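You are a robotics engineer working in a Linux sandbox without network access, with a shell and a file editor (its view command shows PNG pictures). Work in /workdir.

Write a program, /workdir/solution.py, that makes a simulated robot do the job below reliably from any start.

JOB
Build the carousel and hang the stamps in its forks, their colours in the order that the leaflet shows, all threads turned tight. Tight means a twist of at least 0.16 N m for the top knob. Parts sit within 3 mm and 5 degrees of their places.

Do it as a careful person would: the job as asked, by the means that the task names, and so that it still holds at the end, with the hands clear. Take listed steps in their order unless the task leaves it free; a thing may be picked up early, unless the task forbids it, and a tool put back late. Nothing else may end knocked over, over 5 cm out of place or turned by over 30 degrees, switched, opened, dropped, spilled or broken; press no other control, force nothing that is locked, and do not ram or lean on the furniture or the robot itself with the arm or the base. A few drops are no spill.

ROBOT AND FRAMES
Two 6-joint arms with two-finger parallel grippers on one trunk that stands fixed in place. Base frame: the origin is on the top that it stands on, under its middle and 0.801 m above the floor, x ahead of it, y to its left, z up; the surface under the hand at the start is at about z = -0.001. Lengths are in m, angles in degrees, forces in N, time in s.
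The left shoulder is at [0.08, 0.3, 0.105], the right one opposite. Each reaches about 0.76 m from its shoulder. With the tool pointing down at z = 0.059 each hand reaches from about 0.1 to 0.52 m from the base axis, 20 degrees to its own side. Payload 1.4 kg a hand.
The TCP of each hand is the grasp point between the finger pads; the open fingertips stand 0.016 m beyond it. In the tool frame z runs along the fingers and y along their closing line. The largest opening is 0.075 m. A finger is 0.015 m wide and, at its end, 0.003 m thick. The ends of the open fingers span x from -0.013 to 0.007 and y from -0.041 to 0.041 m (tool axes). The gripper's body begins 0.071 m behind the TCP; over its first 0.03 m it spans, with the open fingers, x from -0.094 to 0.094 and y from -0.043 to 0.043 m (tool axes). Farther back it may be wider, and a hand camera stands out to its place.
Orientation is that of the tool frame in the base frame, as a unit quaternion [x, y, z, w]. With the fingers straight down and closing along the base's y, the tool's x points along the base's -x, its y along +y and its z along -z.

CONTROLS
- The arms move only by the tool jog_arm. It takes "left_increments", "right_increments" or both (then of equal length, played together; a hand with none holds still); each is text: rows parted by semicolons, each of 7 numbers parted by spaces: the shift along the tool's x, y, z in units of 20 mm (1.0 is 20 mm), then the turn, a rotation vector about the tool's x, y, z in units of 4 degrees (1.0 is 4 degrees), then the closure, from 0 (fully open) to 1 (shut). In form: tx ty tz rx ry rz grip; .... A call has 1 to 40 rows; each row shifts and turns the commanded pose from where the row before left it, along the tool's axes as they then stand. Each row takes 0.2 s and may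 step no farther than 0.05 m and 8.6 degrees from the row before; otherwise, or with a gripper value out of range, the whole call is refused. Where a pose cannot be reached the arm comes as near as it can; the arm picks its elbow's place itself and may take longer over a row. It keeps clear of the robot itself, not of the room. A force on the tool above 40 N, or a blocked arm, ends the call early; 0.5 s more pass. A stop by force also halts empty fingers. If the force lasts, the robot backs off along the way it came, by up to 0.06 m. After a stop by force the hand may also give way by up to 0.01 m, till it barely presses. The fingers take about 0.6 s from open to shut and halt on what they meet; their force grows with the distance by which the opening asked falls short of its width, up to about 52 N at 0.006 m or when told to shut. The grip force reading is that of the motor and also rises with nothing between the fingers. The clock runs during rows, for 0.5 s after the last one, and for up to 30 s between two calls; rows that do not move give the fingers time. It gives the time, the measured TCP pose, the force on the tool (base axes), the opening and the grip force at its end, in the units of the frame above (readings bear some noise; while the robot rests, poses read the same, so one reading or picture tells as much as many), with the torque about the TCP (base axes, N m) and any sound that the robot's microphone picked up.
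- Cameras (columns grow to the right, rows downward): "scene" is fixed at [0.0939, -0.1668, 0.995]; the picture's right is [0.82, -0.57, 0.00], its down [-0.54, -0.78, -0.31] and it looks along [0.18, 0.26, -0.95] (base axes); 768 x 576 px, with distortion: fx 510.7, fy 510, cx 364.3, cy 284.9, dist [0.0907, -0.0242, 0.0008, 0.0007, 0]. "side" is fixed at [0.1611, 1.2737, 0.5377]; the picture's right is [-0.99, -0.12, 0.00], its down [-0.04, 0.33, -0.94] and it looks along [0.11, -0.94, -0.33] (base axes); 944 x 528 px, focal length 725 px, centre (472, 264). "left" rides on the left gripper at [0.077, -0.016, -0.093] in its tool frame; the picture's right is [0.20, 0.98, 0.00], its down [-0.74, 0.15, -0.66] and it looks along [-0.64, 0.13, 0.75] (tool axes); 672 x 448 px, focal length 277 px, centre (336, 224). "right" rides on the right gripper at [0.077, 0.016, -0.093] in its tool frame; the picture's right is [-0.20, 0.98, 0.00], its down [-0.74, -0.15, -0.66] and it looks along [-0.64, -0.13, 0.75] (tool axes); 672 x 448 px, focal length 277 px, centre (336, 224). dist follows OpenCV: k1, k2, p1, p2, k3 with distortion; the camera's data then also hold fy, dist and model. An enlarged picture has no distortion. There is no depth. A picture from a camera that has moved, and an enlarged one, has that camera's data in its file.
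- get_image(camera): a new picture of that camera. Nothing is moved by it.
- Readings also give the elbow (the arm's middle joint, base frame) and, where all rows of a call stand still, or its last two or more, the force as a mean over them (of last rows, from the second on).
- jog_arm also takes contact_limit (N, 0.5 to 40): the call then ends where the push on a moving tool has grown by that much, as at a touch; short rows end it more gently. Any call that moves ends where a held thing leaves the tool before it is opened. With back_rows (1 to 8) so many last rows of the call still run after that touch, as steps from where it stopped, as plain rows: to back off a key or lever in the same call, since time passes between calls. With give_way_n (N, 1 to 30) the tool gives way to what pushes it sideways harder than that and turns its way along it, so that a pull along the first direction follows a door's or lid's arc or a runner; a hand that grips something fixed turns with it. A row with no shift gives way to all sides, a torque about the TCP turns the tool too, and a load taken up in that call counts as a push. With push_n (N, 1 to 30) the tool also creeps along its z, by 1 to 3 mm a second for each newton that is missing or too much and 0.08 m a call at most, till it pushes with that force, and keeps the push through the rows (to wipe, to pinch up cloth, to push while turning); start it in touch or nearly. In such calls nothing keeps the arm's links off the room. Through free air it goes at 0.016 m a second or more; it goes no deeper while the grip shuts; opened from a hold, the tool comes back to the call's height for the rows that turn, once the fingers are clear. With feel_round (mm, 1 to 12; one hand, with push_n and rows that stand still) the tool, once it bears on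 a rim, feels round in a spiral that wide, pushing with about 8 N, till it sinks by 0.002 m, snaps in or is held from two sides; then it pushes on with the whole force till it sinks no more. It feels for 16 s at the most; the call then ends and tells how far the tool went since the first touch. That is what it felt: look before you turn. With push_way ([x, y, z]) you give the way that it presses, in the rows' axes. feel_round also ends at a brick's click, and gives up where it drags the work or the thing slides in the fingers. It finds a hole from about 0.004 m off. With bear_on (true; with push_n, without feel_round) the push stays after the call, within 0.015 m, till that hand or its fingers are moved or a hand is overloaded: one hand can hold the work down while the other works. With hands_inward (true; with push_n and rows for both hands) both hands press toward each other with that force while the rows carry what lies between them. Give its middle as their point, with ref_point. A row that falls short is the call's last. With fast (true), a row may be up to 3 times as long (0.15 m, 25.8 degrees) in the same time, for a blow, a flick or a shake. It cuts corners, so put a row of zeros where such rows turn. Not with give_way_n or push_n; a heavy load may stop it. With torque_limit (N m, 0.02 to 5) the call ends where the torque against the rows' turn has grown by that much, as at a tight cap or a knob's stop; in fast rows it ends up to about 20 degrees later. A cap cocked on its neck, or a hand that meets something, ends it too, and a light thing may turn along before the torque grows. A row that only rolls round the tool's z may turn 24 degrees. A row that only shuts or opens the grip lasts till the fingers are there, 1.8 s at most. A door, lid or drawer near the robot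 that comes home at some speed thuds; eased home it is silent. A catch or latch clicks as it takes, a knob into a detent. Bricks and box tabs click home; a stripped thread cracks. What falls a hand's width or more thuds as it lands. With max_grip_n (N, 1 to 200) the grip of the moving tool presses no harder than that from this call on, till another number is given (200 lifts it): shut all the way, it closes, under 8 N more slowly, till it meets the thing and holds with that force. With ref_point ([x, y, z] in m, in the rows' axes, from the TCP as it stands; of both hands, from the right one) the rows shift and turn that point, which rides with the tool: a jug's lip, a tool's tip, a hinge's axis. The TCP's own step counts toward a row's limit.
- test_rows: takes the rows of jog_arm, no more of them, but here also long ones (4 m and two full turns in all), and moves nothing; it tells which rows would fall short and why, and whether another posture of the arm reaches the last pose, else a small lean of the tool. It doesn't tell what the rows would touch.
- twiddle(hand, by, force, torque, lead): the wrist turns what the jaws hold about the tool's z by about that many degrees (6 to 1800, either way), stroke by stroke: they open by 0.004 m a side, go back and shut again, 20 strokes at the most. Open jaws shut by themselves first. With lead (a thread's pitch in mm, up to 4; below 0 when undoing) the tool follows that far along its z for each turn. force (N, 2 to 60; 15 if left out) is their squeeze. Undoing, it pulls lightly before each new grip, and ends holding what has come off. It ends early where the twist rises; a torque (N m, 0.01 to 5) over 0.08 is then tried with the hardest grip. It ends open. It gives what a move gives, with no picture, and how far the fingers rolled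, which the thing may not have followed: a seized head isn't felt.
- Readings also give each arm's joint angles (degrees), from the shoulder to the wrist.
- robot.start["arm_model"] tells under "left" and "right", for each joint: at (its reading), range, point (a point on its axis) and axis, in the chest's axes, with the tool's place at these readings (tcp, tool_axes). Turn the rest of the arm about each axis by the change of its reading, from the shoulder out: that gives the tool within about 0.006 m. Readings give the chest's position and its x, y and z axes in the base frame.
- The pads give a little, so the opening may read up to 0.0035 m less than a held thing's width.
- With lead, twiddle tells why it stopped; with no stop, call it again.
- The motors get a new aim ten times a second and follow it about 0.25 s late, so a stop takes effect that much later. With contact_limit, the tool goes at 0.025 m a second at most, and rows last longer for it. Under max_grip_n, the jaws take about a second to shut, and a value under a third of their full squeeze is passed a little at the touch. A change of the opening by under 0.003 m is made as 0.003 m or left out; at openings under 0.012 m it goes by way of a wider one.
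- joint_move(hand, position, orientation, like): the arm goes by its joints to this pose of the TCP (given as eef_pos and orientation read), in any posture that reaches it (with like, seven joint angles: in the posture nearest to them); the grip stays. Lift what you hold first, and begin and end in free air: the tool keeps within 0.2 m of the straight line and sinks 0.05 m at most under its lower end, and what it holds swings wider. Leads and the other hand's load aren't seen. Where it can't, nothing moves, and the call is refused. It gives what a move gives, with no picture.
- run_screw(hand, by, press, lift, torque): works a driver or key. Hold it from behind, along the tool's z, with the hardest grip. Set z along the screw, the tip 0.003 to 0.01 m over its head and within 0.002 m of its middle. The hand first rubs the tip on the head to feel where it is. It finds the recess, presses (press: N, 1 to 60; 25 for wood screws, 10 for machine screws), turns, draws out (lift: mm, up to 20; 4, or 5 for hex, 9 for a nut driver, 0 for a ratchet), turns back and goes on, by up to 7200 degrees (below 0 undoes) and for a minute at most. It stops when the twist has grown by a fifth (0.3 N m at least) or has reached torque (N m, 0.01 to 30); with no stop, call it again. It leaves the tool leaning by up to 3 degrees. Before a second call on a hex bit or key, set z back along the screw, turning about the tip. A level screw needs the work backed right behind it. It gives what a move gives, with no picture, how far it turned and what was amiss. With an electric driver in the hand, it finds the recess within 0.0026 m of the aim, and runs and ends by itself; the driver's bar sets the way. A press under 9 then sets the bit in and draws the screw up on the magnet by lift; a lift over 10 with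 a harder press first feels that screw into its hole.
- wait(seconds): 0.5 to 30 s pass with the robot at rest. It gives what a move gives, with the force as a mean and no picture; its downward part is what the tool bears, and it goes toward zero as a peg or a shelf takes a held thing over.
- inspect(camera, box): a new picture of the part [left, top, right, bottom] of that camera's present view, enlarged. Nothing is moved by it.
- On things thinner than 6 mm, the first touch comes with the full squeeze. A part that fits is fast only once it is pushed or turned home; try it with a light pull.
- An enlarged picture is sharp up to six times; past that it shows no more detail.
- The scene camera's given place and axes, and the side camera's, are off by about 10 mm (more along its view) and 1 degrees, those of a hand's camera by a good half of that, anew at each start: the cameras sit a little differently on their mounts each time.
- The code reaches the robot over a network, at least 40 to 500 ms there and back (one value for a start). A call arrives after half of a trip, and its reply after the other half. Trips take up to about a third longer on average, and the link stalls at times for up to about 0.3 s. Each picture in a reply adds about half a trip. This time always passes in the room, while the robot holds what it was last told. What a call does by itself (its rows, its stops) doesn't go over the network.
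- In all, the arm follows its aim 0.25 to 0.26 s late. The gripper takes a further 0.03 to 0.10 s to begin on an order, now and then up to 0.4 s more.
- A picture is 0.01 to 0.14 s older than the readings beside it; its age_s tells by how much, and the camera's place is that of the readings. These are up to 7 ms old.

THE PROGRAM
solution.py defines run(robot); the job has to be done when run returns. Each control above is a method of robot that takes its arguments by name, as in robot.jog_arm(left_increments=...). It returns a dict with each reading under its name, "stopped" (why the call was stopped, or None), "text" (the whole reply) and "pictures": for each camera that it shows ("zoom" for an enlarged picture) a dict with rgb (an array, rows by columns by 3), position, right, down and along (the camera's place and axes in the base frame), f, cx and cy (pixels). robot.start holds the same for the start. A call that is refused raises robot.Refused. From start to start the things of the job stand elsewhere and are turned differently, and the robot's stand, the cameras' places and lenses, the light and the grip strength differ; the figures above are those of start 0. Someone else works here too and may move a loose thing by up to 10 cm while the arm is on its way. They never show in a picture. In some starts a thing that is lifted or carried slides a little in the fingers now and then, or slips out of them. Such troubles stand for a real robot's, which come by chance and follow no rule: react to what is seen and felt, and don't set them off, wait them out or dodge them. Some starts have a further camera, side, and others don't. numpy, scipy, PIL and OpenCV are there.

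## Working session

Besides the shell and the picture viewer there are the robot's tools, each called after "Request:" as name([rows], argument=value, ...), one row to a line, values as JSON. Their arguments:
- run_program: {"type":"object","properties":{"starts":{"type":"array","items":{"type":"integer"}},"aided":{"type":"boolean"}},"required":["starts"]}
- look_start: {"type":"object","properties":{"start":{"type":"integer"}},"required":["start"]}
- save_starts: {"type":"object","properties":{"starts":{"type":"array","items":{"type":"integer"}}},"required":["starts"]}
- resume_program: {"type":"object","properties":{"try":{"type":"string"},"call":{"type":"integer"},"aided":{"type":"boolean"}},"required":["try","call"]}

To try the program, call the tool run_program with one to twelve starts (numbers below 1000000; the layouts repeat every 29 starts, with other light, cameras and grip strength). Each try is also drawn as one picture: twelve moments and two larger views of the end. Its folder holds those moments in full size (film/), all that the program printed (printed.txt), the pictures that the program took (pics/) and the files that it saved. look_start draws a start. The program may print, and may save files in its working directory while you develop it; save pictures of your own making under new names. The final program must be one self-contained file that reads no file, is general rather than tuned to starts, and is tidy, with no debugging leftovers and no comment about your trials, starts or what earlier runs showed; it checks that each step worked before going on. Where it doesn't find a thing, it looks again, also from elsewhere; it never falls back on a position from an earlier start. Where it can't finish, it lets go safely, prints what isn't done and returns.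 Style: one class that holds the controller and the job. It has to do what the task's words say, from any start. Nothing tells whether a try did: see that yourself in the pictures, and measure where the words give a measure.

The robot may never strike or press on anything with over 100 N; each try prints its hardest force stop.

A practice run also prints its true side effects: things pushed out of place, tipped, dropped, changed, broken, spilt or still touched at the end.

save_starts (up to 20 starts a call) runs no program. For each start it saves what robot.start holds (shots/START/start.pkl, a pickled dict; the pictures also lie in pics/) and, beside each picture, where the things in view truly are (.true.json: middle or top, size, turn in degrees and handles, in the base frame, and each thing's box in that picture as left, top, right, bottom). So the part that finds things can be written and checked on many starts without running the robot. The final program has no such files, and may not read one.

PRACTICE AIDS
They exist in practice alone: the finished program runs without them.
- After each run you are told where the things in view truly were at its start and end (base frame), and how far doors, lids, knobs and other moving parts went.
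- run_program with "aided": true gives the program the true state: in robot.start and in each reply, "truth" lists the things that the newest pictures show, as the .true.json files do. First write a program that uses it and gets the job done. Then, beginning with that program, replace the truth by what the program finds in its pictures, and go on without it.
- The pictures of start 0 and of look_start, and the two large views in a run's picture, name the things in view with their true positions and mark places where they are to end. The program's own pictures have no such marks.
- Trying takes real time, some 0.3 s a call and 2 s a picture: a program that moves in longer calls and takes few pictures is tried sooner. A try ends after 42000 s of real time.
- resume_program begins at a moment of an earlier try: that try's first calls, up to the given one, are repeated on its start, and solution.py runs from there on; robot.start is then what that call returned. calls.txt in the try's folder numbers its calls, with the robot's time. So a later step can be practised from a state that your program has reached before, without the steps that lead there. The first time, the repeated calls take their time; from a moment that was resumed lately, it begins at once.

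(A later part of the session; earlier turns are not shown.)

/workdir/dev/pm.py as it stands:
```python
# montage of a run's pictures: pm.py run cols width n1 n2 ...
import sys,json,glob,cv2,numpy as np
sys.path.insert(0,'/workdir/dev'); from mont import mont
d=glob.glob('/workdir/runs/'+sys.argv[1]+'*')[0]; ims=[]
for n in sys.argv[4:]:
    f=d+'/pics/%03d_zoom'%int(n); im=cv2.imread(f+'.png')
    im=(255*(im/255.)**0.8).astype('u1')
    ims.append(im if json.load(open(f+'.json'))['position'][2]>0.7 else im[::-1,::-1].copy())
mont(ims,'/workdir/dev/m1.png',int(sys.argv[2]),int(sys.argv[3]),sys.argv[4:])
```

View /workdir/runs/050_start28/film.png

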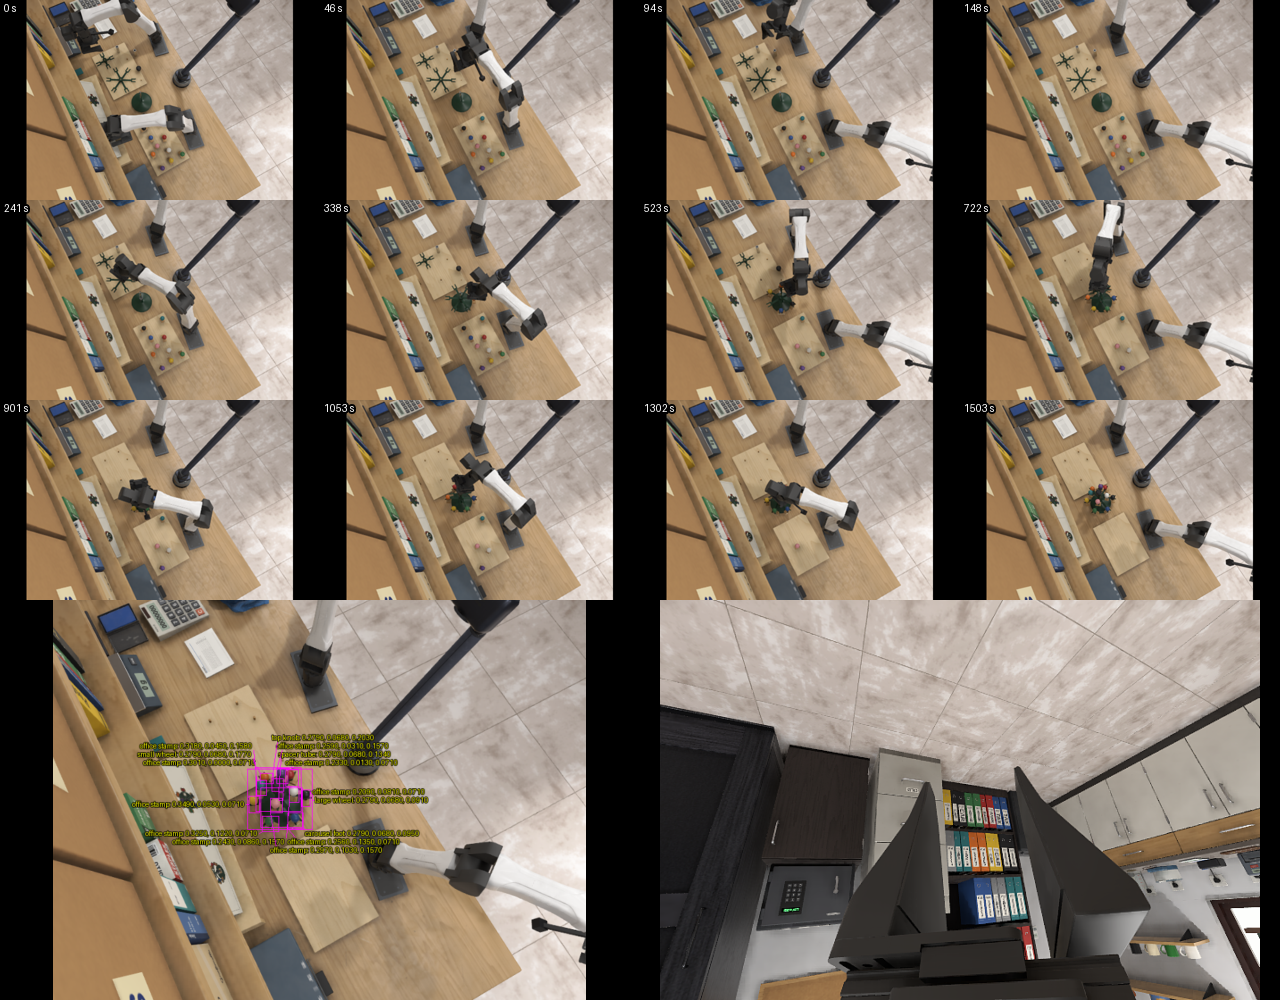

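```bash
cd /workdir && python dev/pl.py 050_start28 1100 3000; sed -n 1,200p src/40_sense.py
```

```text
1100(16,23,23) 1105(17,22,22) 1111(18,20,22) 1118(16,21,24) 1141(5,15,15) 1144(5,15,10) 1148(7,16,12) 1151(12,-6,21) 1152(12,-6,21) 1156(13,-5,21) 1159(15,-4,21) 1167(14,-6,23) 1178(11,-0,25) 1180(11,-1,24) 1187(12,0,23) 1188(12,0,23) 1190(26,-9,23) 1199(27,-12,25) 1202(24,-10,25) 1204(24,-10,24) 1208(24,-8,22) 1209(24,-8,22) 1211(25,-9,23) 1217(24,-11,25) 1229(10,42,18) 1231(10,42,14) 1238(11,42,16) 1241(21,25,25) 1242(21,25,25) 1245(21,23,25) 1250(21,21,25) 1259(20,23,27) 1268(24,25,25) 1270(24,24,23) 1277(24,23,22) 1278(24,23,22) 1280(12,12,22) 1287(11,13,25) 1290(17,43,16) 1294(17,42,11) 1301(18,42,13) 1304(28,26,22) 1305(28,26,22) 1307(28,25,23) 1310(27,23,22) 1316(26,25,24) S1320-1326 1327(9,25,23) 1328(12,-17,23) S1329 1330(9,25,23) 1331(12,-17,23) S1332 1333(9,25,23) 1334(12,-17,23) S1335 1336(9,25,23) 1337(12,-17,23) S1338 1339(9,25,23) 1340(12,-17,23) S1341 1342(9,25,23) 1343(12,-17,23) S1344 1345(9,25,23) 1346(12,-17,23) S1347 1348(9,25,23) 1349(12,-17,23) S1350 1351(9,25,23) 1352(12,-17,23) S1353 1354(9,25,23) 1355(12,-17,23) 1362(30,-8,25) 1364(30,-8,24) S1375-1386 1390(36,-9,22) 1392(35,-8,21) 1397(34,-6,20) 1398(34,-6,20) 1400(34,-7,20) 1407(35,-9,23) S1410-1421

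    # -------------------------------------------------------------------- looking

    def camera_pose(self, camera, told=None):
        """Where a camera truly is, now or when it is told to be at a pose."""
        if camera not in SIDE:
            return self.scene_error @ picture_pose(self.robot.start["pictures"][camera])
        arm = self.arms[camera]
        joints = self.joints(camera) if told is None else arm_joints(camera, told @ inv(arm.told_mount))
        return self.frames(camera, joints)[-1] @ arm.mount

    def snap(self, camera, point, radius):
        """A new picture, enlarged to show a ball of that radius round the point."""
        whole = view_of(self.robot.start["pictures"][camera], self.camera_pose(camera))
        distance = max((point - whole.eye) @ whole.pose[:3, 2], 0.05)
        share = whole.f * radius * norm(point - whole.eye) / distance ** 2 / whole.size[1]
        half = whole.size * np.clip(share, 1 / 12, 1 / 2)
        middle = np.clip(project(whole, point), half, whole.size - half)
        box = [round(edge) for edge in np.r_[middle - half, middle + half]]
        picture = self.robot.inspect(camera=camera, box=box)["pictures"]["zoom"]
        view = view_of(picture, self.camera_pose(camera, picture_pose(picture)))
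        view.camera, view.told = camera, picture_pose(picture)
        view.aim, view.radius, view.distance = point, radius, distance
        return view

    def look(self, camera, point, radius):
        return studied(self.snap(camera, point, radius))

    def tiles(self):
        """The scene camera's views of the whole work top."""
        whole = view_of(self.robot.start["pictures"]["scene"], self.camera_pose("scene"))
        points = np.array(list(product((0.11, 0.38), np.linspace(-0.46, 0.58, 5), [0.03])))
        return [self.look("scene", point, 0.22) for point in points
                if in_frame(whole, project(whole, point), -60)]

    def allows(self, thing, place):
        """Whether a loose thing can be at a place, going by what else is known to be there."""
        taken = [(apply(other.pose, KINDS[other.kind].spot * UP), 0.017) for other in self.known()
                 if other is not thing and other.holder is None]
        if thing.holder and not thing.doubtful:
            taken.append((self.foot.pose[:3, 3], 0.14))
        return (distance_to(self.fixtures, place) > 0
                and sum(norm((place - miss)[:2]) < 0.012 for miss in thing.misses) < 2
                and all(norm((place - spot)[:2]) > room for spot, room in taken))

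    def sightings(self, thing, views):
        """Matches for a loose thing in closer views of the best leads, the likelier ones first."""
        allowed, shape, poor = partial(self.allows, thing), shape_of(thing.kind), []
        for fallen in (False, True):
            checked = []
            for lead in best_first(search(views, thing, fallen, allowed)):
                place = apply(lead.pose, shape.middle)
                if lead.score < 0.3 or len(checked) == 3:
                    break
                if all(norm(place - other) > 0.02 for other in checked):
                    checked.append(place)
                    view = self.look(lead.view.camera, place, shape.size + 0.045)
                    flat, aslant = close_search(view, thing, allowed)
                    bar = max([KINDS[thing.kind].sure] + [match.score for match in flat]) + 0.12
                    yield from [match for match in aslant if match.score > bar] + flat
                    poor += aslant
        yield from best_first(poor)

    def find(self, thing, views):
        """Look for a loose thing in the views. Tell whether it was found."""
        for match in self.sightings(thing, views):
            if match.score > KINDS[thing.kind].sure:
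                thing.holder, thing.doubtful = None, False
                thing.pose = grounded(match.view, thing.kind, match.pose)
                return True
        return False

    def note_pegs(self, views):
        """Note the pegs that stand free on their board."""
        def explains(thing):
            if thing.kind in STACK:
                return norm((top - self.pose_of(thing)[:3, 3])[:2]) < 0.012
            beyond = on_level(view, project(view, top), 0)
            return hidden([beyond], view.eye, thing.kind, self.pose_of(thing), 0.005)[0]

        self.pegs, peg = [], lathe((4, 3), (4, -3), (4, -9), sides=6) * MM
        for view, top in spots(views, PEGS - 0.003, MM, dowels):
            if not any(map(explains, self.known())):
                self.pegs.append(top + peg)

    # ------------------------------------------------------------------ measuring

    def screens(self, view, thing):
        """The bodies that may hide a part of a thing in a view."""
        def cone(kind, pose):
            way = apply(pose, shape_of(kind).middle) - view.eye
            return unit(way), np.arcsin(min(shape_of(kind).size / norm(way), 1))

        bodies = [(other.kind, self.pose_of(other)) for other in self.known() if other is not thing]
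        for hand in SIDE:
            bodies += gripper_bodies(self.tool(hand), self.width(hand))
        axis, spread = cone(thing.kind, self.pose_of(thing))
        return [body for body in bodies
                if cone(*body)[0] @ axis > np.cos(cone(*body)[1] + spread)]

    def match(self, view, thing):
        """The best match of a thing in a view, near where it is believed to be.

        Where that is poor, a held thing may have slid or swung in the fingers, a wheel may have
        rocked on the rod, and the loose knob may stand on its other end.
        """
        def best_of(spins, swings, depths):
            poses = [shift(depth * unit(centre - view.eye)) @ turn(swing, norm(swing), centre)
                     @ turn(UP, spin, centre) @ pose
                     for spin, swing, depth in product(spins, swings, depths)]
            return best_match(view, kind, poses, screens, doubt, pivot)

        pose, screens, held = self.pose_of(thing), self.screens(view, thing), in_hand(thing)
        kind = thing.kind if held else guise(thing.kind, pose)
        if thing is self.foot and self.stack_height() > 2 * TUBE:
            kind, screens = "column", [body for body in screens if body[0] != "tube"]
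        pivot = UP * np.clip(apply(inv(pose), view.aim)[2], 0, 2 * shape_of(thing.kind).middle[2])
        centre, hinge = apply(pose, pivot), self.frame_of(thing.holder)[:3, 1]
        doubt = [0.004] * 3 + ([4, 4, 5] if held or is_aslant(pose) or thing.doubtful else [1, 1, 5])
        period = min(KINDS[thing.kind].period or 96 * is_lying(pose), 96)
        spins = sorted(range(-period // 2, period // 2 + 1, 3 if thing.kind in FORKS else 8), key=abs)
        if held:
            swings = np.outer(sorted(range(-42, 43, 7), key=abs), hinge)
            stages = [([0], swings[:5], DEPTHS), ([0], swings, SLIDES), (spins, swings, [0])]
        elif thing.kind in FORKS:
            level = offset(pose, upright(pose))[3:]
            rocks = [level] + [level + ROCKING * heading(angle) for angle in range(0, 360, 60)]
            stages = [(spins, [0 * UP], DEPTHS), (spins[:7], rocks, [0])]
        else:
            stages = [(spins[:3], [0 * UP], DEPTHS)]
        if thing.kind == "knob" and not thing.holder:
            stages.append(([0], [180 * pose[:3, 0]], DEPTHS))
        best = Record(score=-1)
        for stage in stages:
            if best.score < CLEARLY_SEEN:
                best = best_first([best, best_of(*stage)])[0]
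        best.thing, best.centre = thing, centre
        best.step = offset(pose @ shift(pivot), best.pose @ shift(pivot))
        return best

    def measure(self, cameras, thing, parts, point, radius):
        """Set a thing's pose and the carousel's right by new pictures. Return what was seen.

        The first camera counts as true, the others only for how the things lie to each other.
        The carousel is judged by the given parts; it moves as one, but for the turn of its wheels.
        """
        views = [self.look(camera, point, radius) for camera in cameras]
        matches = [(k, self.match(view, one)) for k, view in enumerate(views)
                   for one in filter(None, [thing] + parts)]
        matches = [(k, match) for k, match in matches if match.score > SEEN]
        doubt = np.r_[[0.004, 0.004, 0.002, 0.3, 0.3, 0.001], [0.004] * 3 + [5] * 3,
                      [1e-6] * 3 + [1e-4] * 3, ([0.003] * 3 + [0.4] * 3) * (len(views) - 1)]
        weight = np.diag(doubt ** -2.0)
        wish = -weight[2] * self.foot.pose[2, 3] / 2
        for k, match in matches:
            chosen = np.zeros(len(doubt) // 6)
            chosen[[int(match.thing is thing), 2 + k]] = 1
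            slopes = np.kron(chosen, leverage(match.centre - point))
            firm = match.thing in (thing, self.foot)
            trust = blurred(match.weight, MATCH_DOUBT if firm else PLAY_ON_ROD)
            weight, wish = weight + slopes.T @ trust @ slopes, wish + slopes.T @ trust @ match.step
        steps, seen = np.linalg.solve(weight, wish).reshape(-1, 6), []
        pose = thing and nudge(shift(point), steps[1]) @ shift(-point) @ self.pose_of(thing)
        self.foot.pose = shift(steps[0, :3]) @ self.foot.pose
        self.foot.pose[2, 3] = np.clip(self.foot.pose[2, 3], -0.012, 0.012)
        for _, match in matches:
            if match.thing not in seen:
                seen.append(match.thing)
                if match.thing in parts and match.thing.kind in FORKS:
                    match.thing.pose = nudge(match.thing.pose, np.r_[0, 0, 0, match.step[3:]])
        if thing in seen:
            self.put(thing, thing.holder, pose)
        return seen

    # ---------------------------------------------------------------- calibration

    def see_fingertips(self, hand):
        """Where the hand's camera has the point between the open fingertips, and how surely."""
        tool = self.tool(hand)
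        view = self.look(hand, apply(tool, FINGERTIPS), 0.042)
        guesses = [rough_match(view, "open jaws", shift(depth * view.pose[:3, 2]) @ tool, (), 0.018,
                               -0.014)[1] for depth in np.linspace(-0.015, 0.015, 7)]
        doubt = [0.005] * 3 + [0.5] * 3
        match = best_first(fine_match(view, "open jaws", guess, (), doubt, FINGERTIPS, -0.014)
                           for guess in guesses)[0]
        return match.score, apply(inv(view.pose) @ match.pose, FINGERTIPS)

    def viewpoints(self, hand, count):
        """Postures, as unlike each other as can be, from which a hand's camera sees the work."""
        rng, obstacles, choices = np.random.default_rng(0), self.obstacles(hand), []
        for _ in range(900):
            way, reach, height, tilt, roll, aside = rng.uniform((-75, 0.17, 0.14, -5, -55, -0.25),
                                                                (65, 0.45, 0.3, 55, 55, 0.25))
            place = arm_base(hand) * (1, 1, 0) + reach * heading(way * SIDE[hand]) + height * UP
            facing = bearing(self.foot.pose[:3, 3] + (0.15, aside, 0) - place)
            joints = self.joints_for(hand, tool_pose(place, facing, tilt, roll))
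            if (joint_margin(joints) > 6 and self.frames(hand, joints)[:, 2, 3].max() < 0.48
                    and self.clearance(hand, joints, obstacles) > MARGIN):
                choices.append(joints)
        chosen = choices[:1]
```

```bash
cd /workdir && python dev/pm.py 050_start28 4 480 1362 1364 1390 1392 1397 1398 1400 1407 1350 1351 1352 1410
```

```text
(no output)
```

View /workdir/dev/m1.png

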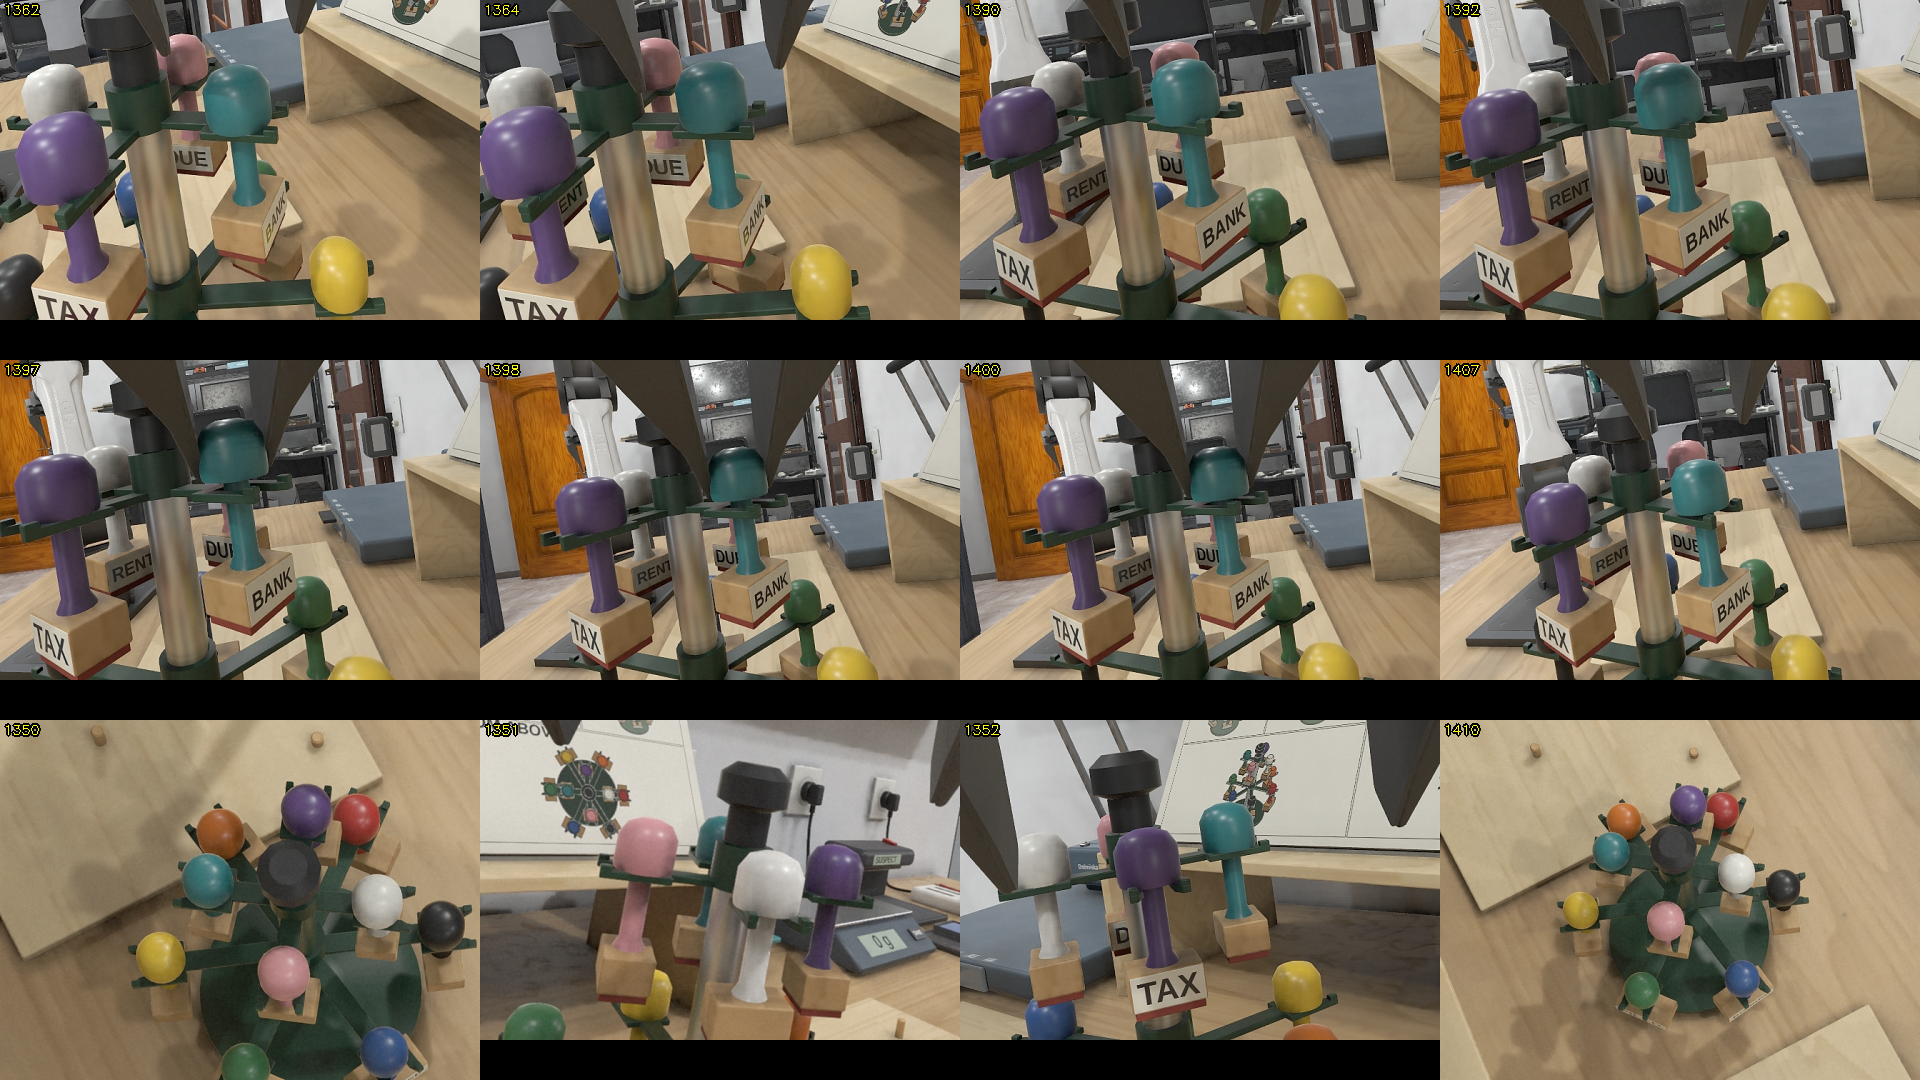

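```bash
cd /workdir && cat src/30_motion.py
```

```text
# ----------------------------------------------------------------- controller

def in_hand(thing):
    return isinstance(thing.holder, str)


class CarouselBuilder:
    """The controller and the job. A step that goes wrong raises RuntimeError and is tried anew."""

    def __init__(self, robot):
        self.robot, self.reply = robot, robot.start
        self.troubles = RuntimeError, ValueError, IndexError, cv2.error, robot.Refused
        self.arms = {}
        for hand in SIDE:
            mount = inv(self.told_pose(hand)) @ picture_pose(robot.start["pictures"][hand])
            self.arms[hand] = Record(aim=self.joints(hand), opening=FULL_OPENING, offsets=np.zeros(6),
                                     stand=np.eye(4), told_mount=mount, mount=mount,
                                     way_out=[withdrawn(self.told_pose(hand), 0.045, 0.01)],
                                     errand=parked(hand), setbacks=[])
        self.scene_error, self.calibrations = np.eye(4), 0
        self.fixtures, self.floor, self.caution = robot_fixtures(np.eye(4)), 0.09, 0.045
        self.machines, self.pegs, self.stirred, self.inspections = np.array([-UP]), [], False, 0
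        self.things, self.unseen, self.unchecked, self.order, self.tight = [], [], [], {}, False
        self.foot = self.new_thing("foot", "bottle green")

    def new_thing(self, kind, paint):
        name = f"{paint} stamp" if "stamp" in kind else kind
        thing = Record(number=len(self.things), name=name, kind=kind, paint=paint, pose=None,
                       grip=GRIPS.get(kind), holder=None, goal=None, doubtful=False,
                       rounds=0, moves=0, misses=[])
        self.things.append(thing)
        return thing

    # ------------------------------------------------------------- the arms' state

    def told_pose(self, hand):
        pose = shift(self.reply[hand + "_eef_pos"])
        pose[:3, :3] = Rotation.from_quat(self.reply[hand + "_orientation"]).as_matrix()
        return pose

    def joints(self, hand):
        return arm_joints(hand, self.told_pose(hand))

    def frames(self, hand, joints):
        return self.arms[hand].stand @ arm_frames(hand, joints + self.arms[hand].offsets)[0]

    def tool(self, hand):
        return self.frames(hand, self.joints(hand))[-1]

    def joints_for(self, hand, tool):
        return arm_joints(hand, inv(self.arms[hand].stand) @ tool) - self.arms[hand].offsets

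    def width(self, hand):
        return self.reply[hand + "_width"]

    def load(self, hand):
        return next((thing for thing in self.things if thing.holder == hand), None)

    # ----------------------------------------------------------- the things' state

    def frame_of(self, holder):
        """The pose of what holds a thing: a hand, another thing or, with None, the work top."""
        if holder is None:
            return np.eye(4)
        return self.tool(holder) if isinstance(holder, str) else self.pose_of(holder)

    def pose_of(self, thing):
        return self.frame_of(thing.holder) @ thing.pose

    def height_of(self, thing):
        return (self.pose_of(thing) - self.foot.pose)[2, 3]

    def put(self, thing, holder, pose):
        """Note where a thing is and what holds it."""
        thing.holder, thing.pose = holder, inv(self.frame_of(holder)) @ pose

    def known(self):
        return [thing for thing in self.things if thing.pose is not None]

    def part(self, kind):
        return next(thing for thing in self.things if thing.kind == kind)

    def held_by(self, holder):
        return [thing for thing in self.things if thing.holder == holder]

    def fitted(self):
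        return [thing for thing in self.things if isinstance(thing.holder, Record)]

    def loose(self):
        return [thing for thing in self.held_by(None) if thing is not self.foot]

    @contextmanager
    def supposing(self, thing, holder, pose):
        """Take a thing to be elsewhere for a moment."""
        before = thing.holder, thing.pose
        self.put(thing, holder, pose)
        try:
            yield
        finally:
            thing.holder, thing.pose = before

    # ------------------------------------------------------------------ clearance

    def obstacles(self, hand, without=(), working=False):
        """What a hand has to keep clear of.

        At work the other arm makes way, and the fingers may go down to the top.
        """
        clouds = [apply(self.pose_of(thing), shape_of(thing.kind).cloud) for thing in self.known()
                  if thing.holder != hand and thing not in without]
        frames = self.frames(OTHER[hand], parked(OTHER[hand]) if working else self.joints(OTHER[hand]))
        near, far = link_balls(frames)
        gripper = moved_balls(frames[-1], gripper_balls(OTHER[hand], self.arms[OTHER[hand]].opening))
        balls = np.vstack([near, far, gripper[gripper[:, 3] > 0], gripper[gripper[:, 3] < 0][::12]])
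        return Record(tree=cKDTree(np.vstack([*clouds, *self.pegs, self.machines])), balls=balls,
                      floors=(BOARD, -1) if working else (self.floor, self.floor))

    def clearance(self, hand, joints, obstacles, opening=None, load=None):
        """The least gap between an arm in a posture, with its load, and anything else."""
        frames = self.frames(hand, joints)
        if opening is None:
            opening = load.grip.width if load else self.arms[hand].opening
        balls = gripper_balls(hand, opening)
        if load:
            points = apply(load.pose, shape_of(load.kind).cloud[::7])
            balls = np.vstack([balls, np.c_[points, np.zeros(len(points))]])
        near, far = link_balls(frames)
        balls = np.vstack([far, moved_balls(frames[-1], balls)])
        centres, radii = balls[:, :3], balls[:, 3]
        own = (cdist(centres, near[:, :3]) - near[:, 3]).min(1) + 0.004
        own[:len(far)] = 1
        things, _ = obstacles.tree.query(centres, eps=0.1, distance_upper_bound=0.06 + self.caution)
        other_arm = (cdist(centres, obstacles.balls[:, :3]) - obstacles.balls[:, 3]).min(1) - 0.01
        others = np.min([things, other_arm, distance_to(self.fixtures, centres)], 0)
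        height = centres[:, 2] - np.where(radii > 0, *obstacles.floors)
        return (np.min([own, others - self.caution, height], 0) - radii).min()

    def route(self, hand, goal, margin=MARGIN):
        """Postures that lead clear of everything to the goal, or None."""
        load, obstacles = self.load(hand), self.obstacles(hand)
        nodes = [self.joints(hand), goal]
        ends = [(end, self.clearance(hand, end, obstacles, load=load)) for end in nodes]
        for end in nodes[:2]:
            tool = self.frames(hand, end)[-1]
            back = -heading(bearing(-tool[:3, 0]))
            for away, up in ((0, 0.04), (0, 0.1), (0.05, 0.05), (0.1, 0.03), (0.1, 0.12), (0, 0.18)):
                nodes.append(self.joints_for(hand, shift(away * back + up * UP) @ tool))
        for outward, shape in product(-np.linspace(nodes[0][0], goal[0], 3), WAYPOINTS):
            nodes.append(posture(hand, outward, *shape))
        nodes = nodes[:2] + [np.clip(node, *(JOINT_RANGE + (4, -4)).T) for node in nodes[2:]]

        @lru_cache(maxsize=None)
        def free(i, j):
            share, length = 0, travel(nodes[i], nodes[j]) + 1e-6
            while share < 1:
                joints = nodes[i] + share * (nodes[j] - nodes[i])
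                needed = min([margin] + [gap - 1.5 * MM + margin * travel(end, joints) / 0.075
                                         for end, gap in ends])
                spare = self.clearance(hand, joints, obstacles, load=load) - needed
                if spare < 0:
                    return False
                share += np.clip(0.7 * spare, 0.008, 0.03) / length
            return True

        lengths = np.array([[travel(a, b) + 0.03 for b in nodes] for a in nodes])
        while True:
            way, before = [1], dijkstra(lengths, indices=0, return_predecessors=True)[1]
            if before[1] < 0:
                return None
            while way[0]:
                way.insert(0, before[way[0]])
            legs, postures = list(zip(way, way[1:])), [nodes[k] for k in way[1:]]
            passed = next((k for k, leg in enumerate(legs) if not free(*leg)), len(legs))
            if passed == len(legs):
                passed = self.permitted(hand, postures)
            if passed == len(legs):
                return postures
            lengths[legs[passed]] = lengths[legs[passed][::-1]] = np.inf

    def test(self, hand, postures):
        """What the robot has to say against going through the postures."""
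        arm = self.arms[hand]
        steps = steps_through(hand, [arm.aim, *postures])
        return self.robot.test_rows(**increments(hand, steps, arm.opening))["text"]

    def permitted(self, hand, postures):
        """How many of the postures an arm gets to, as the robot keeps clear of itself."""
        count, starts = 40 // len(postures), [self.arms[hand].aim] + postures
        aims = np.vstack([np.linspace(a, b, count + 1)[1:] for a, b in zip(starts, postures)])
        short = re.search(r"fall short: row (\d+)", self.test(hand, aims))
        return (int(short[1]) - 1) // count if short else len(postures)

    def reaches(self, hand, joints):
        """Whether the robot lets an arm stand in a posture, which it is asked where that is near it."""
        ahead = self.frames(hand, joints)[-1, 0, 3]
        return ahead > 0.23 or "no clear posture" not in self.test(hand, joints + np.outer((0, 1), SAG))

    def dislike(self, hand, joints):
        """The cost of postures near those in which something has gone wrong."""
        distances = [travel(joints, other) for other in self.arms[hand].setbacks]
        return sum((6 * np.exp(-(far / 0.07) ** 2) for far in distances), np.zeros(joints.shape[:-1]))

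    # --------------------------------------------------------------------- motion

    def play(self, hand, postures, stride=0.035):
        """Move through the postures, by about stride a row. Tell whether the move was completed."""
        arm, steps, completed = self.arms[hand], [], True
        for goal in postures:
            count = max(travel(arm.aim, goal) / stride, 1)
            while True:
                leg = steps_through(hand, np.linspace(arm.aim, goal, round(count) + 1))
                if norm(leg[:, :3], axis=1).max() < 0.048 and norm(leg[:, 3:], axis=1).max() < 8.3:
                    break
                count = 1.15 * count + 1
            steps, arm.aim = [*steps, *leg], goal
        while steps and completed:
            self.reply = self.robot.jog_arm(**increments(hand, steps[:40], arm.opening))
            completed = not (self.reply["stopped"] or "out of reach" in self.reply["text"])
            steps = steps[40:]
        if not completed:
            arm.aim = self.joints(hand)
        thing = self.load(hand)
        if thing and not self.holds(hand, thing):
            self.release(hand)
            raise RuntimeError(f"the {thing.name} slipped out of the fingers")
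        return completed

    def back_out(self, hand):
        """Leave a narrow place by the way that was noted on going in."""
        arm = self.arms[hand]
        while arm.way_out:
            self.glide(hand, arm.way_out.pop(0), 0.006)

    def go(self, hand, goal, opening=IDLE_OPENING):
        """Travel through free air to a posture, with the fingers so far open if they are empty."""
        arm = self.arms[hand]
        self.back_out(hand)
        arm.errand = goal
        if not self.load(hand) and opening != arm.opening:
            if opening < arm.opening:
                self.set_opening(hand, opening)
            arm.opening = opening
        elif travel(arm.aim, goal) < 0.01:
            return
        postures = self.route(hand, goal) or self.route(hand, goal, MARGIN / 3)
        if postures is None:
            raise RuntimeError(f"the {hand} arm has no free way")
        if not self.play(hand, postures):
            raise RuntimeError(f"the {hand} arm was stopped on its way")
        self.settle(hand, 0.7)

    def rest(self, hand, berth=PARKING[0]):
        """Swing an arm out of the way, but not beyond the work top if it holds something."""
        self.go(hand, posture(hand, *(CARRYING if self.load(hand) else berth)))

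    def park(self, berth=PARKING[0]):
        for hand in SIDE:
            self.rest(hand, berth)

    def glide(self, hand, goal, stride=0.008):
        """Move the tool straight to a pose. Tell whether the move was completed."""
        arm = self.arms[hand]
        start = self.frames(hand, arm.aim)[-1]
        step = offset(start, goal)
        count = int(max(norm(step[:3]) / stride, norm(step[3:]) / 5)) + 1
        postures = [self.joints_for(hand, nudge(start, step * (k + 1) / count)) for k in range(count)]
        if min(map(joint_margin, postures)) < -1:
            raise RuntimeError(f"the {hand} arm cannot reach")
        return self.play(hand, postures)

    def steer(self, hand, goal, stride=0.008, slack=1):
        """Glide to a pose till the soft joints come to rest there. Tell whether they did."""
        for _ in range(4):
            if not self.glide(hand, goal, stride):
                return False
            self.settle(hand, 0.45)
            miss = offset(self.tool(hand), goal)
            blocked = norm(self.reply[hand + "_contact_force"]) > BLOCKING_FORCE
            if blocked or norm(miss / (MM, MM, 1.6 * MM, 1, 1, 1)) < slack:
                break
        return norm(miss[:3]) < 3 * MM

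    def settle(self, hand, share):
        """Learn from where the joints have come to rest what they are truly aiming at."""
        arm = self.arms[hand]
        arm.aim = arm.aim + share * (self.joints(hand) - arm.aim)

    def set_opening(self, hand, opening):
        arm = self.arms[hand]
        arm.opening = opening
        self.play(hand, [arm.aim])

    def holds(self, hand, thing):
        return -0.007 < self.width(hand) - thing.grip.width < 0.009

    def release(self, hand):
        """Open the fingers a little, and leave the load where it is."""
        thing = self.load(hand)
        if thing:
            self.put(thing, None, self.pose_of(thing))
            self.arms[hand].way_out = []
            self.set_opening(hand, max(thing.grip.width, self.width(hand)) + RELEASE)
```

```bash
cd /workdir && ls runs | tail -40 | tr '\n' ' '; sed -n 1325,1350p runs/050_start28/calls.txt | cut -c1-260; cat dev/FT dev/R; cat dev/bench.py; grep -E "PICK|fork|INSP" runs/048_*/log.txt | sed -n 1,60p | cut -c1-200
```

```text
040_start91 040_start93 040_start96 041_start100 042_start100 044_start121 044_start87 044_start96 044_start97 044_start98 045_start116 045_start122 045_start123 045_start124 045_start125 046_start15 046_start16 046_start17 046_start18 046_start19 047_start20 047_start21 047_start22 047_start23 047_start24 048_start18 048_start21 048_start22 048_start23 048_start24 049_start47 049_start50 049_start51 049_start52 049_start53 050_start25 050_start26 050_start27 050_start28 050_start44 1325 1464.7 s inspect
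1326 1466.0 s jog_arm
1327 1466.2 s test_rows
1328 1473.0 s jog_arm
1329 1473.1 s inspect
1330 1474.3 s jog_arm
1331 1474.4 s inspect
1332 1476.0 s jog_arm
1333 1476.8 s jog_arm
1334 1477.9 s jog_arm
1335 1478.7 s jog_arm
1336 1478.8 s inspect
1337 1479.1 s inspect
1338 1480.7 s jog_arm
1339 1480.8 s inspect
1340 1482.4 s jog_arm
1341 1483.2 s jog_arm
1342 1484.0 s jog_arm
1343 1485.0 s jog_arm
1344 1486.0 s jog_arm
1345 1488.0 s jog_arm
1346 1488.1 s inspect
1347 1489.6 s test_rows
1348 1496.2 s jog_arm
1349 1496.3 s inspect
1350 1498.5 s inspect
#!/bin/bash
# FT run hand from to
awk -v a=$3 -v b=$4 '$1>=a && $1<=b && $2!="test_rows"' /workdir/runs/$1/replies.txt | sed -E "s/^([0-9]+) .*time_s: ([0-9.]+).*$2_eef_pos: (\[[^]]*\]).*$2_contact_force: (\[[^]]*\]).*$2_torque: (\[[^]]*\]) \| $2_width: ([0-9.]+).*$2_joint angles: (\[[^]]*\]).*/\1 t\2 \3 F\4 T\5 w\6 \7/"
#!/bin/bash
# usage: R runprefix from to [grep -v pattern]
/workdir/dev/L $1 | grep -v "find .* True\|shows${4:+\\|$4}" | awk -F'[][ ]' -v a=$2 -v b=$3 '{n=$2+0; if(n>0) l=n} l>=a && l<=b' | cut -c1-150
exec(open('dev/off.py').read())
cv2.setNumThreads(1)
def surveys():
    for d in sorted(glob.glob('runs/*/views/0125.pkl')):
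        run=d.split('/')[1]
        if not os.path.exists(f'runs/{run}/marks.txt') or not os.path.exists(f'runs/{run}/views/0010.pkl'): continue
        yield run
def first(run):
    n=int(open(f'runs/{run}/marks.txt').readline().split()[0]); b=load_mark(run,n); vs={}
    for t in b.things: vars(t).setdefault('misses',[])
    for k in range(60,n):
        f=f'runs/{run}/views/{k:04d}.pkl'
        if os.path.exists(f):
            d=pickle.load(open(f,'rb'))
            if d['camera']=='scene' and d['radius']==0.22 and d['aim'][2]==0.03: vs.setdefault(tuple(d['aim']),k)
    if run=='034_start68':
        t=[t for t in b.things if t.kind=='tube'][1]; t.pose=shift((0.2225,-0.1645,0.008))
    return b,[lv(run,k) for k in vs.values()]
runs/048_start18/log.txt:[295 t168 c39] PICK black stamp left cost 19.9 grip 10/16 pick -46/40 place 94/40 [447. 141.  16.] [222. 406.  18.] 0
runs/048_start18/log.txt:[353 t248 c41] PICK black stamp left cost 13.4 grip 60/16 pick 114/27 place -70/60 [207. 469.  19.] [400.   0.   8.] 0
runs/048_start18/log.txt:[502 t327 c60] PICK black stamp left cost 15.1 grip 60/16 pick 61/32 place -100/56 [201. 432.  19.] [200. 360.   8.] 0
runs/048_start18/log.txt:[581 t366 c66] PICK tube right cost 3.9 grip 57/16 pick 40/57 place 50/57 [158.  -8.  61.] [278.  86.  23.] 0
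runs/048_start18/log.txt:[634 t448 c69] PICK large wheel left cost 3.7 grip 14/16 pick -70/42 place -41/42 [ 290. -115.   25.] [276.  83. 124.] 0
runs/048_start18/log.txt:[704 t518 c75] PICK blue stamp left cost 2.3 grip 60/16 pick 0/28 place -22/28 [351. 348.  67.] [210. 104.  44.] 0
runs/048_start18/log.txt:[726 t553 c77]  fork [33.7 -3.5  9.8] [ 0.3  1.  -1.5] [0.7, 0.78] true r34.0 yaw 0.0
runs/048_start18/log.txt:[729 t556 c78]  fork [22.1  1.9  8. ] [-0.5 -2.8  1.9] [0.68, 0.79] true r25.0 yaw 1.0
runs/048_start18/log.txt:[733 t561 c79]  fork [ 6.5 -1.2 10.9] [0.  2.7 0.6] [0.7, 0.78] true r5.2 yaw 1.0
runs/048_start18/log.txt:[739 t568 c79]  fork [-0.3 -0.8  0.6] [-0.   1.1 -0.1] [0.69, 0.77] true r-1.1 yaw 0.0
runs/048_start18/log.txt:[758 t570 c81] PICK green stamp left cost 2.5 grip 60/16 pick -10/28 place -72/28 [328. 436.  69.] [262. 154.  43.] 0
runs/048_start18/log.txt:[774 t595 c83]  fork [32.9  1.   9.3] [ 0.8 -0.2  0.6] [0.76, 0.82] true r32.5 yaw 1.0
runs/048_start18/log.txt:[776 t597 c84]  fork [25.6  0.5  8.6] [ 0.2 -0.3  0.3] [0.77, 0.78] true r26.0 yaw 1.0
runs/048_start18/log.txt:[779 t601 c85]  fork [ 2.3 -0.7  9.5] [ 0.3 -0.7 -0.3] [0.75, 0.76] true r2.0 yaw 0.0
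runs/048_start18/log.txt:[784 t607 c85]  fork [-0.7  0.1  0.4] [ 0.1  0.4 -0.1] [0.74, 0.71] true r-1.9 yaw 0.0
runs/048_start18/log.txt:[807 t609 c86] PICK black stamp right cost 3.7 grip 60/16 pick 70/48 place 36/48 [177. 233.  64.] [228.  35.  43.] 0
runs/048_start18/log.txt:[828 t647 c88]  fork [34.3  4.7  9.6] [-1.  -1.8  3.9] [0.78, 0.63] true r35.5 yaw 3.0
runs/048_start18/log.txt:[833 t652 c89]  fork [23.8  0.6  8.3] [-1.2 -0.6  0.4] [0.79, 0.64] true r24.2 yaw -1.0
runs/048_start18/log.txt:[836 t656 c90]  fork [4.5 0.8 9.5] [-0.4 -0.6 -0.2] [0.77, 0.62] true r4.4 yaw -1.0
runs/048_start18/log.txt:[843 t664 c91]  fork [-1.3  0.2 -0.1] [-0.2  0.2 -0.5] [0.75, 0.65] true r-2.0 yaw -1.0
runs/048_start18/log.txt:[890 t666 c92] PICK blue stamp right cost 10.9 grip 60/16 pick 0/38 place 90/35 [205. 109. 109.] [259.  19.  45.] 90
runs/048_start18/log.txt:[903 t684 c93]  fork [-3.3  0.   1.7] [1.2 0.8 1.5] [0.64, 0.66] true r-1.1 yaw 2.0
runs/048_start18/log.txt:[905 t692 c94]  fork [7.1 1.2 9.5] [-0.6  1.3 -0.1] [0.63, 0.68] true r7.4 yaw 0.0
runs/048_start18/log.txt:[912 t700 c95]  fork [-1.5 -0.1 -0.7] [ 0.4 -0.4 -0.8] [0.66, 0.71] true r0.1 yaw 0.0
runs/048_start18/log.txt:[914 t703 c96] PICK yellow stamp left cost 2.8 grip 60/16 pick 70/28 place -52/27 [386. 431.  67.] [231. 139.  45.] 0
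runs/048_start18/log.txt:[935 t735 c97]  fork [39.7 -0.2  8.5] [1.  0.6 0.2] [0.79, 0.75] true r39.9 yaw 1.0
runs/048_start18/log.txt:[937 t737 c98]  fork [26.1  0.6  9.3] [0.9 0.4 0.1] [0.81, 0.75] true r25.7 yaw 0.0
runs/048_start18/log.txt:[940 t741 c99]  fork [ 2.8 -0.1  7.7] [ 0.9  0.  -0.3] [0.81, 0.69] true r2.3 yaw 0.0
runs/048_start18/log.txt:[945 t748 c99]  fork [-0.7  0.5  0.6] [-0.3  0.7  0.5] [0.8, 0.72] true r-1.2 yaw 0.0
runs/048_start18/log.txt:[946 t750 c100] PICK orange stamp left cost 3.7 grip 60/16 pick -40/28 place -99/28 [451. 346.  68.] [302. 154.  43.] 0
runs/048_start18/log.txt:[962 t768 c101]  fork [33.1 -1.1  2.9] [ 0.8  1.7 -3.8] [0.79, 0.77] true r33.3 yaw -4.0
runs/048_start18/log.txt:[966 t772 c102]  fork [25.6  1.  10.8] [ 0.2  0.4 -0.1] [0.79, 0.72] true r25.4 yaw 0.0
runs/048_start18/log.txt:[970 t777 c103]  fork [3.6 0.3 9.3] [ 0.7  0.7 -0.1] [0.83, 0.67] true r2.6 yaw 0.0
runs/048_start18/log.txt:[978 t786 c103]  fork [-1.1 -0.1 -0.3] [-0.3  0.5  1. ] [0.79, 0.69] true r-1.2 yaw 1.0
runs/048_start18/log.txt:[991 t788 c104] PICK green stamp right cost 8.1 grip 60/16 pick 20/28 place 80/28 [207.  70. 110.] [257.  17.  43.] 60
runs/048_start18/log.txt:[1005 t814 c106]  fork [-0.6 -1.1  4.6] [0.8 1.2 1.4] [0.79, 0.71] true r-0.6 yaw 1.0
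runs/048_start18/log.txt:[1007 t820 c107]  fork [0.5 1.2 4.4] [ 0.2 -0.3 -0.7] [0.79, 0.69] true r1.1 yaw -1.0
runs/048_start18/log.txt:[1015 t829 c108]  fork [-1.2  0.6 -0. ] [ 0.1  0.5 -0.5] [0.78, 0.76] true r-0.8 yaw 0.0
runs/048_start18/log.txt:[1016 t831 c108] PICK red stamp left cost 4.4 grip 60/16 pick -70/28 place -87/29 [400. 281.  69.] [302. 155.  45.] 0
runs/048_start18/log.txt:[1036 t860 c109]  fork [36.7  1.6  9.4] [-0.2 -0.2  1. ] [0.79, 0.69] true r37.8 yaw 1.0
runs/048_start18/log.txt:[1039 t864 c110]  fork [26.   0.5  9.8] [ 0.1  0.2 -0.4] [0.79, 0.66] true r26.4 yaw 0.0
runs/048_start18/log.txt:[1042 t868 c111]  fork [1.8 0.6 8. ] [ 0.4 -0.3 -0. ] [0.8, 0.64] true r1.4 yaw 1.0
runs/048_start18/log.txt:[1049 t876 c112]  fork [-0.8  0.5 -0.3] [-0.5  0.8  0.1] [0.8, 0.65] true r-1.8 yaw 0.0
runs/048_start18/log.txt:[1059 t896 c116]  INSP red [-1.2  0.5  0.5] [ 0.3 -0.  -0. ] [0.78, 0.7, 0.0, 0.0, 0.76, 0.72] true r-1.8 yaw 0.0
runs/048_start18/log.txt:[1062 t896 c118]  INSP orange [-1.5 -0.8  0.9] [-0.4 -0.5  0.4] [0.79, 0.7, 0.0, 0.0, 0.74, 0.68] true r-1.2 yaw 0.0
runs/048_start18/log.txt:[1065 t896 c119]  INSP yellow [-1.2 -0.2 -0.1] [-0.4  0.3  0.1] [0.73, 0.7, 0.0, 0.0, 0.69, 0.69] true r-1.4 yaw 0.0
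runs/048_start18/log.txt:[1068 t896 c121]  INSP green [-1.4  0.6 -0. ] [ 0.2 -0.1 -0.2] [0.74, 0.67, 0.0, 0.0, 0.73, 0.69] true r-0.8 yaw 0.0
runs/048_start18/log.txt:[1071 t896 c122]  INSP blue [0.7 0.3 0.6] [ 0.1 -0.2 -0. ] [0.79, 0.69, 0.0, 0.0, 0.74, 0.69] true r0.9 yaw 0.0
runs/048_start18/log.txt:[1074 t896 c124]  INSP black [-0.6 -0.7 -0. ] [ 0.1  0.5 -0.4] [0.65, 0.69, 0.0, 0.0, 0.78, 0.71] true r-0.6 yaw 0.0
runs/048_start18/log.txt:[1076 t910 c125] PICK tube left cost 1.0 grip 57/16 pick -80/57 place -40/57 [ 235. -244.   63.] [279.  85. 108.] 0
runs/048_start18/log.txt:[1133 t987 c127] PICK small wheel right cost 1.0 grip 14/16 pick -40/35 place 65/35 [ 309. -311.   25.] [279.  85. 176.] 0
runs/048_start18/log.txt:[1317 t1109 c137] PICK knob left cost 3.3 grip 23/16 pick -100/40 place -60/40 [ 150. -220.   25.] [ 260. -160.    8.] 0
runs/048_start18/log.txt:[1344 t1148 c138] PICK knob right cost 1.0 grip 23/16 pick 50/40 place 60/40 [ 259. -165.   34.] [280.  86. 203.] 0
runs/048_start18/log.txt:[1590 t1537 c161] PICK purple stamp left cost 1.7 grip 60/16 pick 20/38 place -32/38 [295. 330.  67.] [251. 112. 129.] 0
runs/048_start18/log.txt:[1607 t1557 c162]  fork [33.7 -1.7 10.4] [ 0.4 -0.6  0.6] [0.66, 0.65] true r36.2 yaw 0.0
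runs/048_start18/log.txt:[1609 t1560 c163]  fork [25.8  0.1  8.4] [-0.  -0.7 -0.8] [0.66, 0.66] true r28.6 yaw -1.0
runs/048_start18/log.txt:[1612 t1563 c164]  fork [1.9 0.9 8.9] [-0.6 -0.6  1. ] [0.63, 0.65] true r4.5 yaw 0.0
runs/048_start18/log.txt:[1617 t1570 c164]  fork [-0.2 -0.2 -0.6] [ 0.6 -1.2 -1.8] [0.65, 0.67] true r2.8 yaw -1.0
runs/048_start18/log.txt:[1618 t1572 c165] PICK white stamp left cost 6.4 grip 60/16 pick 30/38 place -82/38 [459. 398.  71.] [308. 122. 129.] 0
runs/048_start18/log.txt:[1631 t1588 c166]  fork [34.5  0.5  5.6] [ 0.4 -0.1  0.3] [0.71, 0.65] true r35.3 yaw 1.0
```

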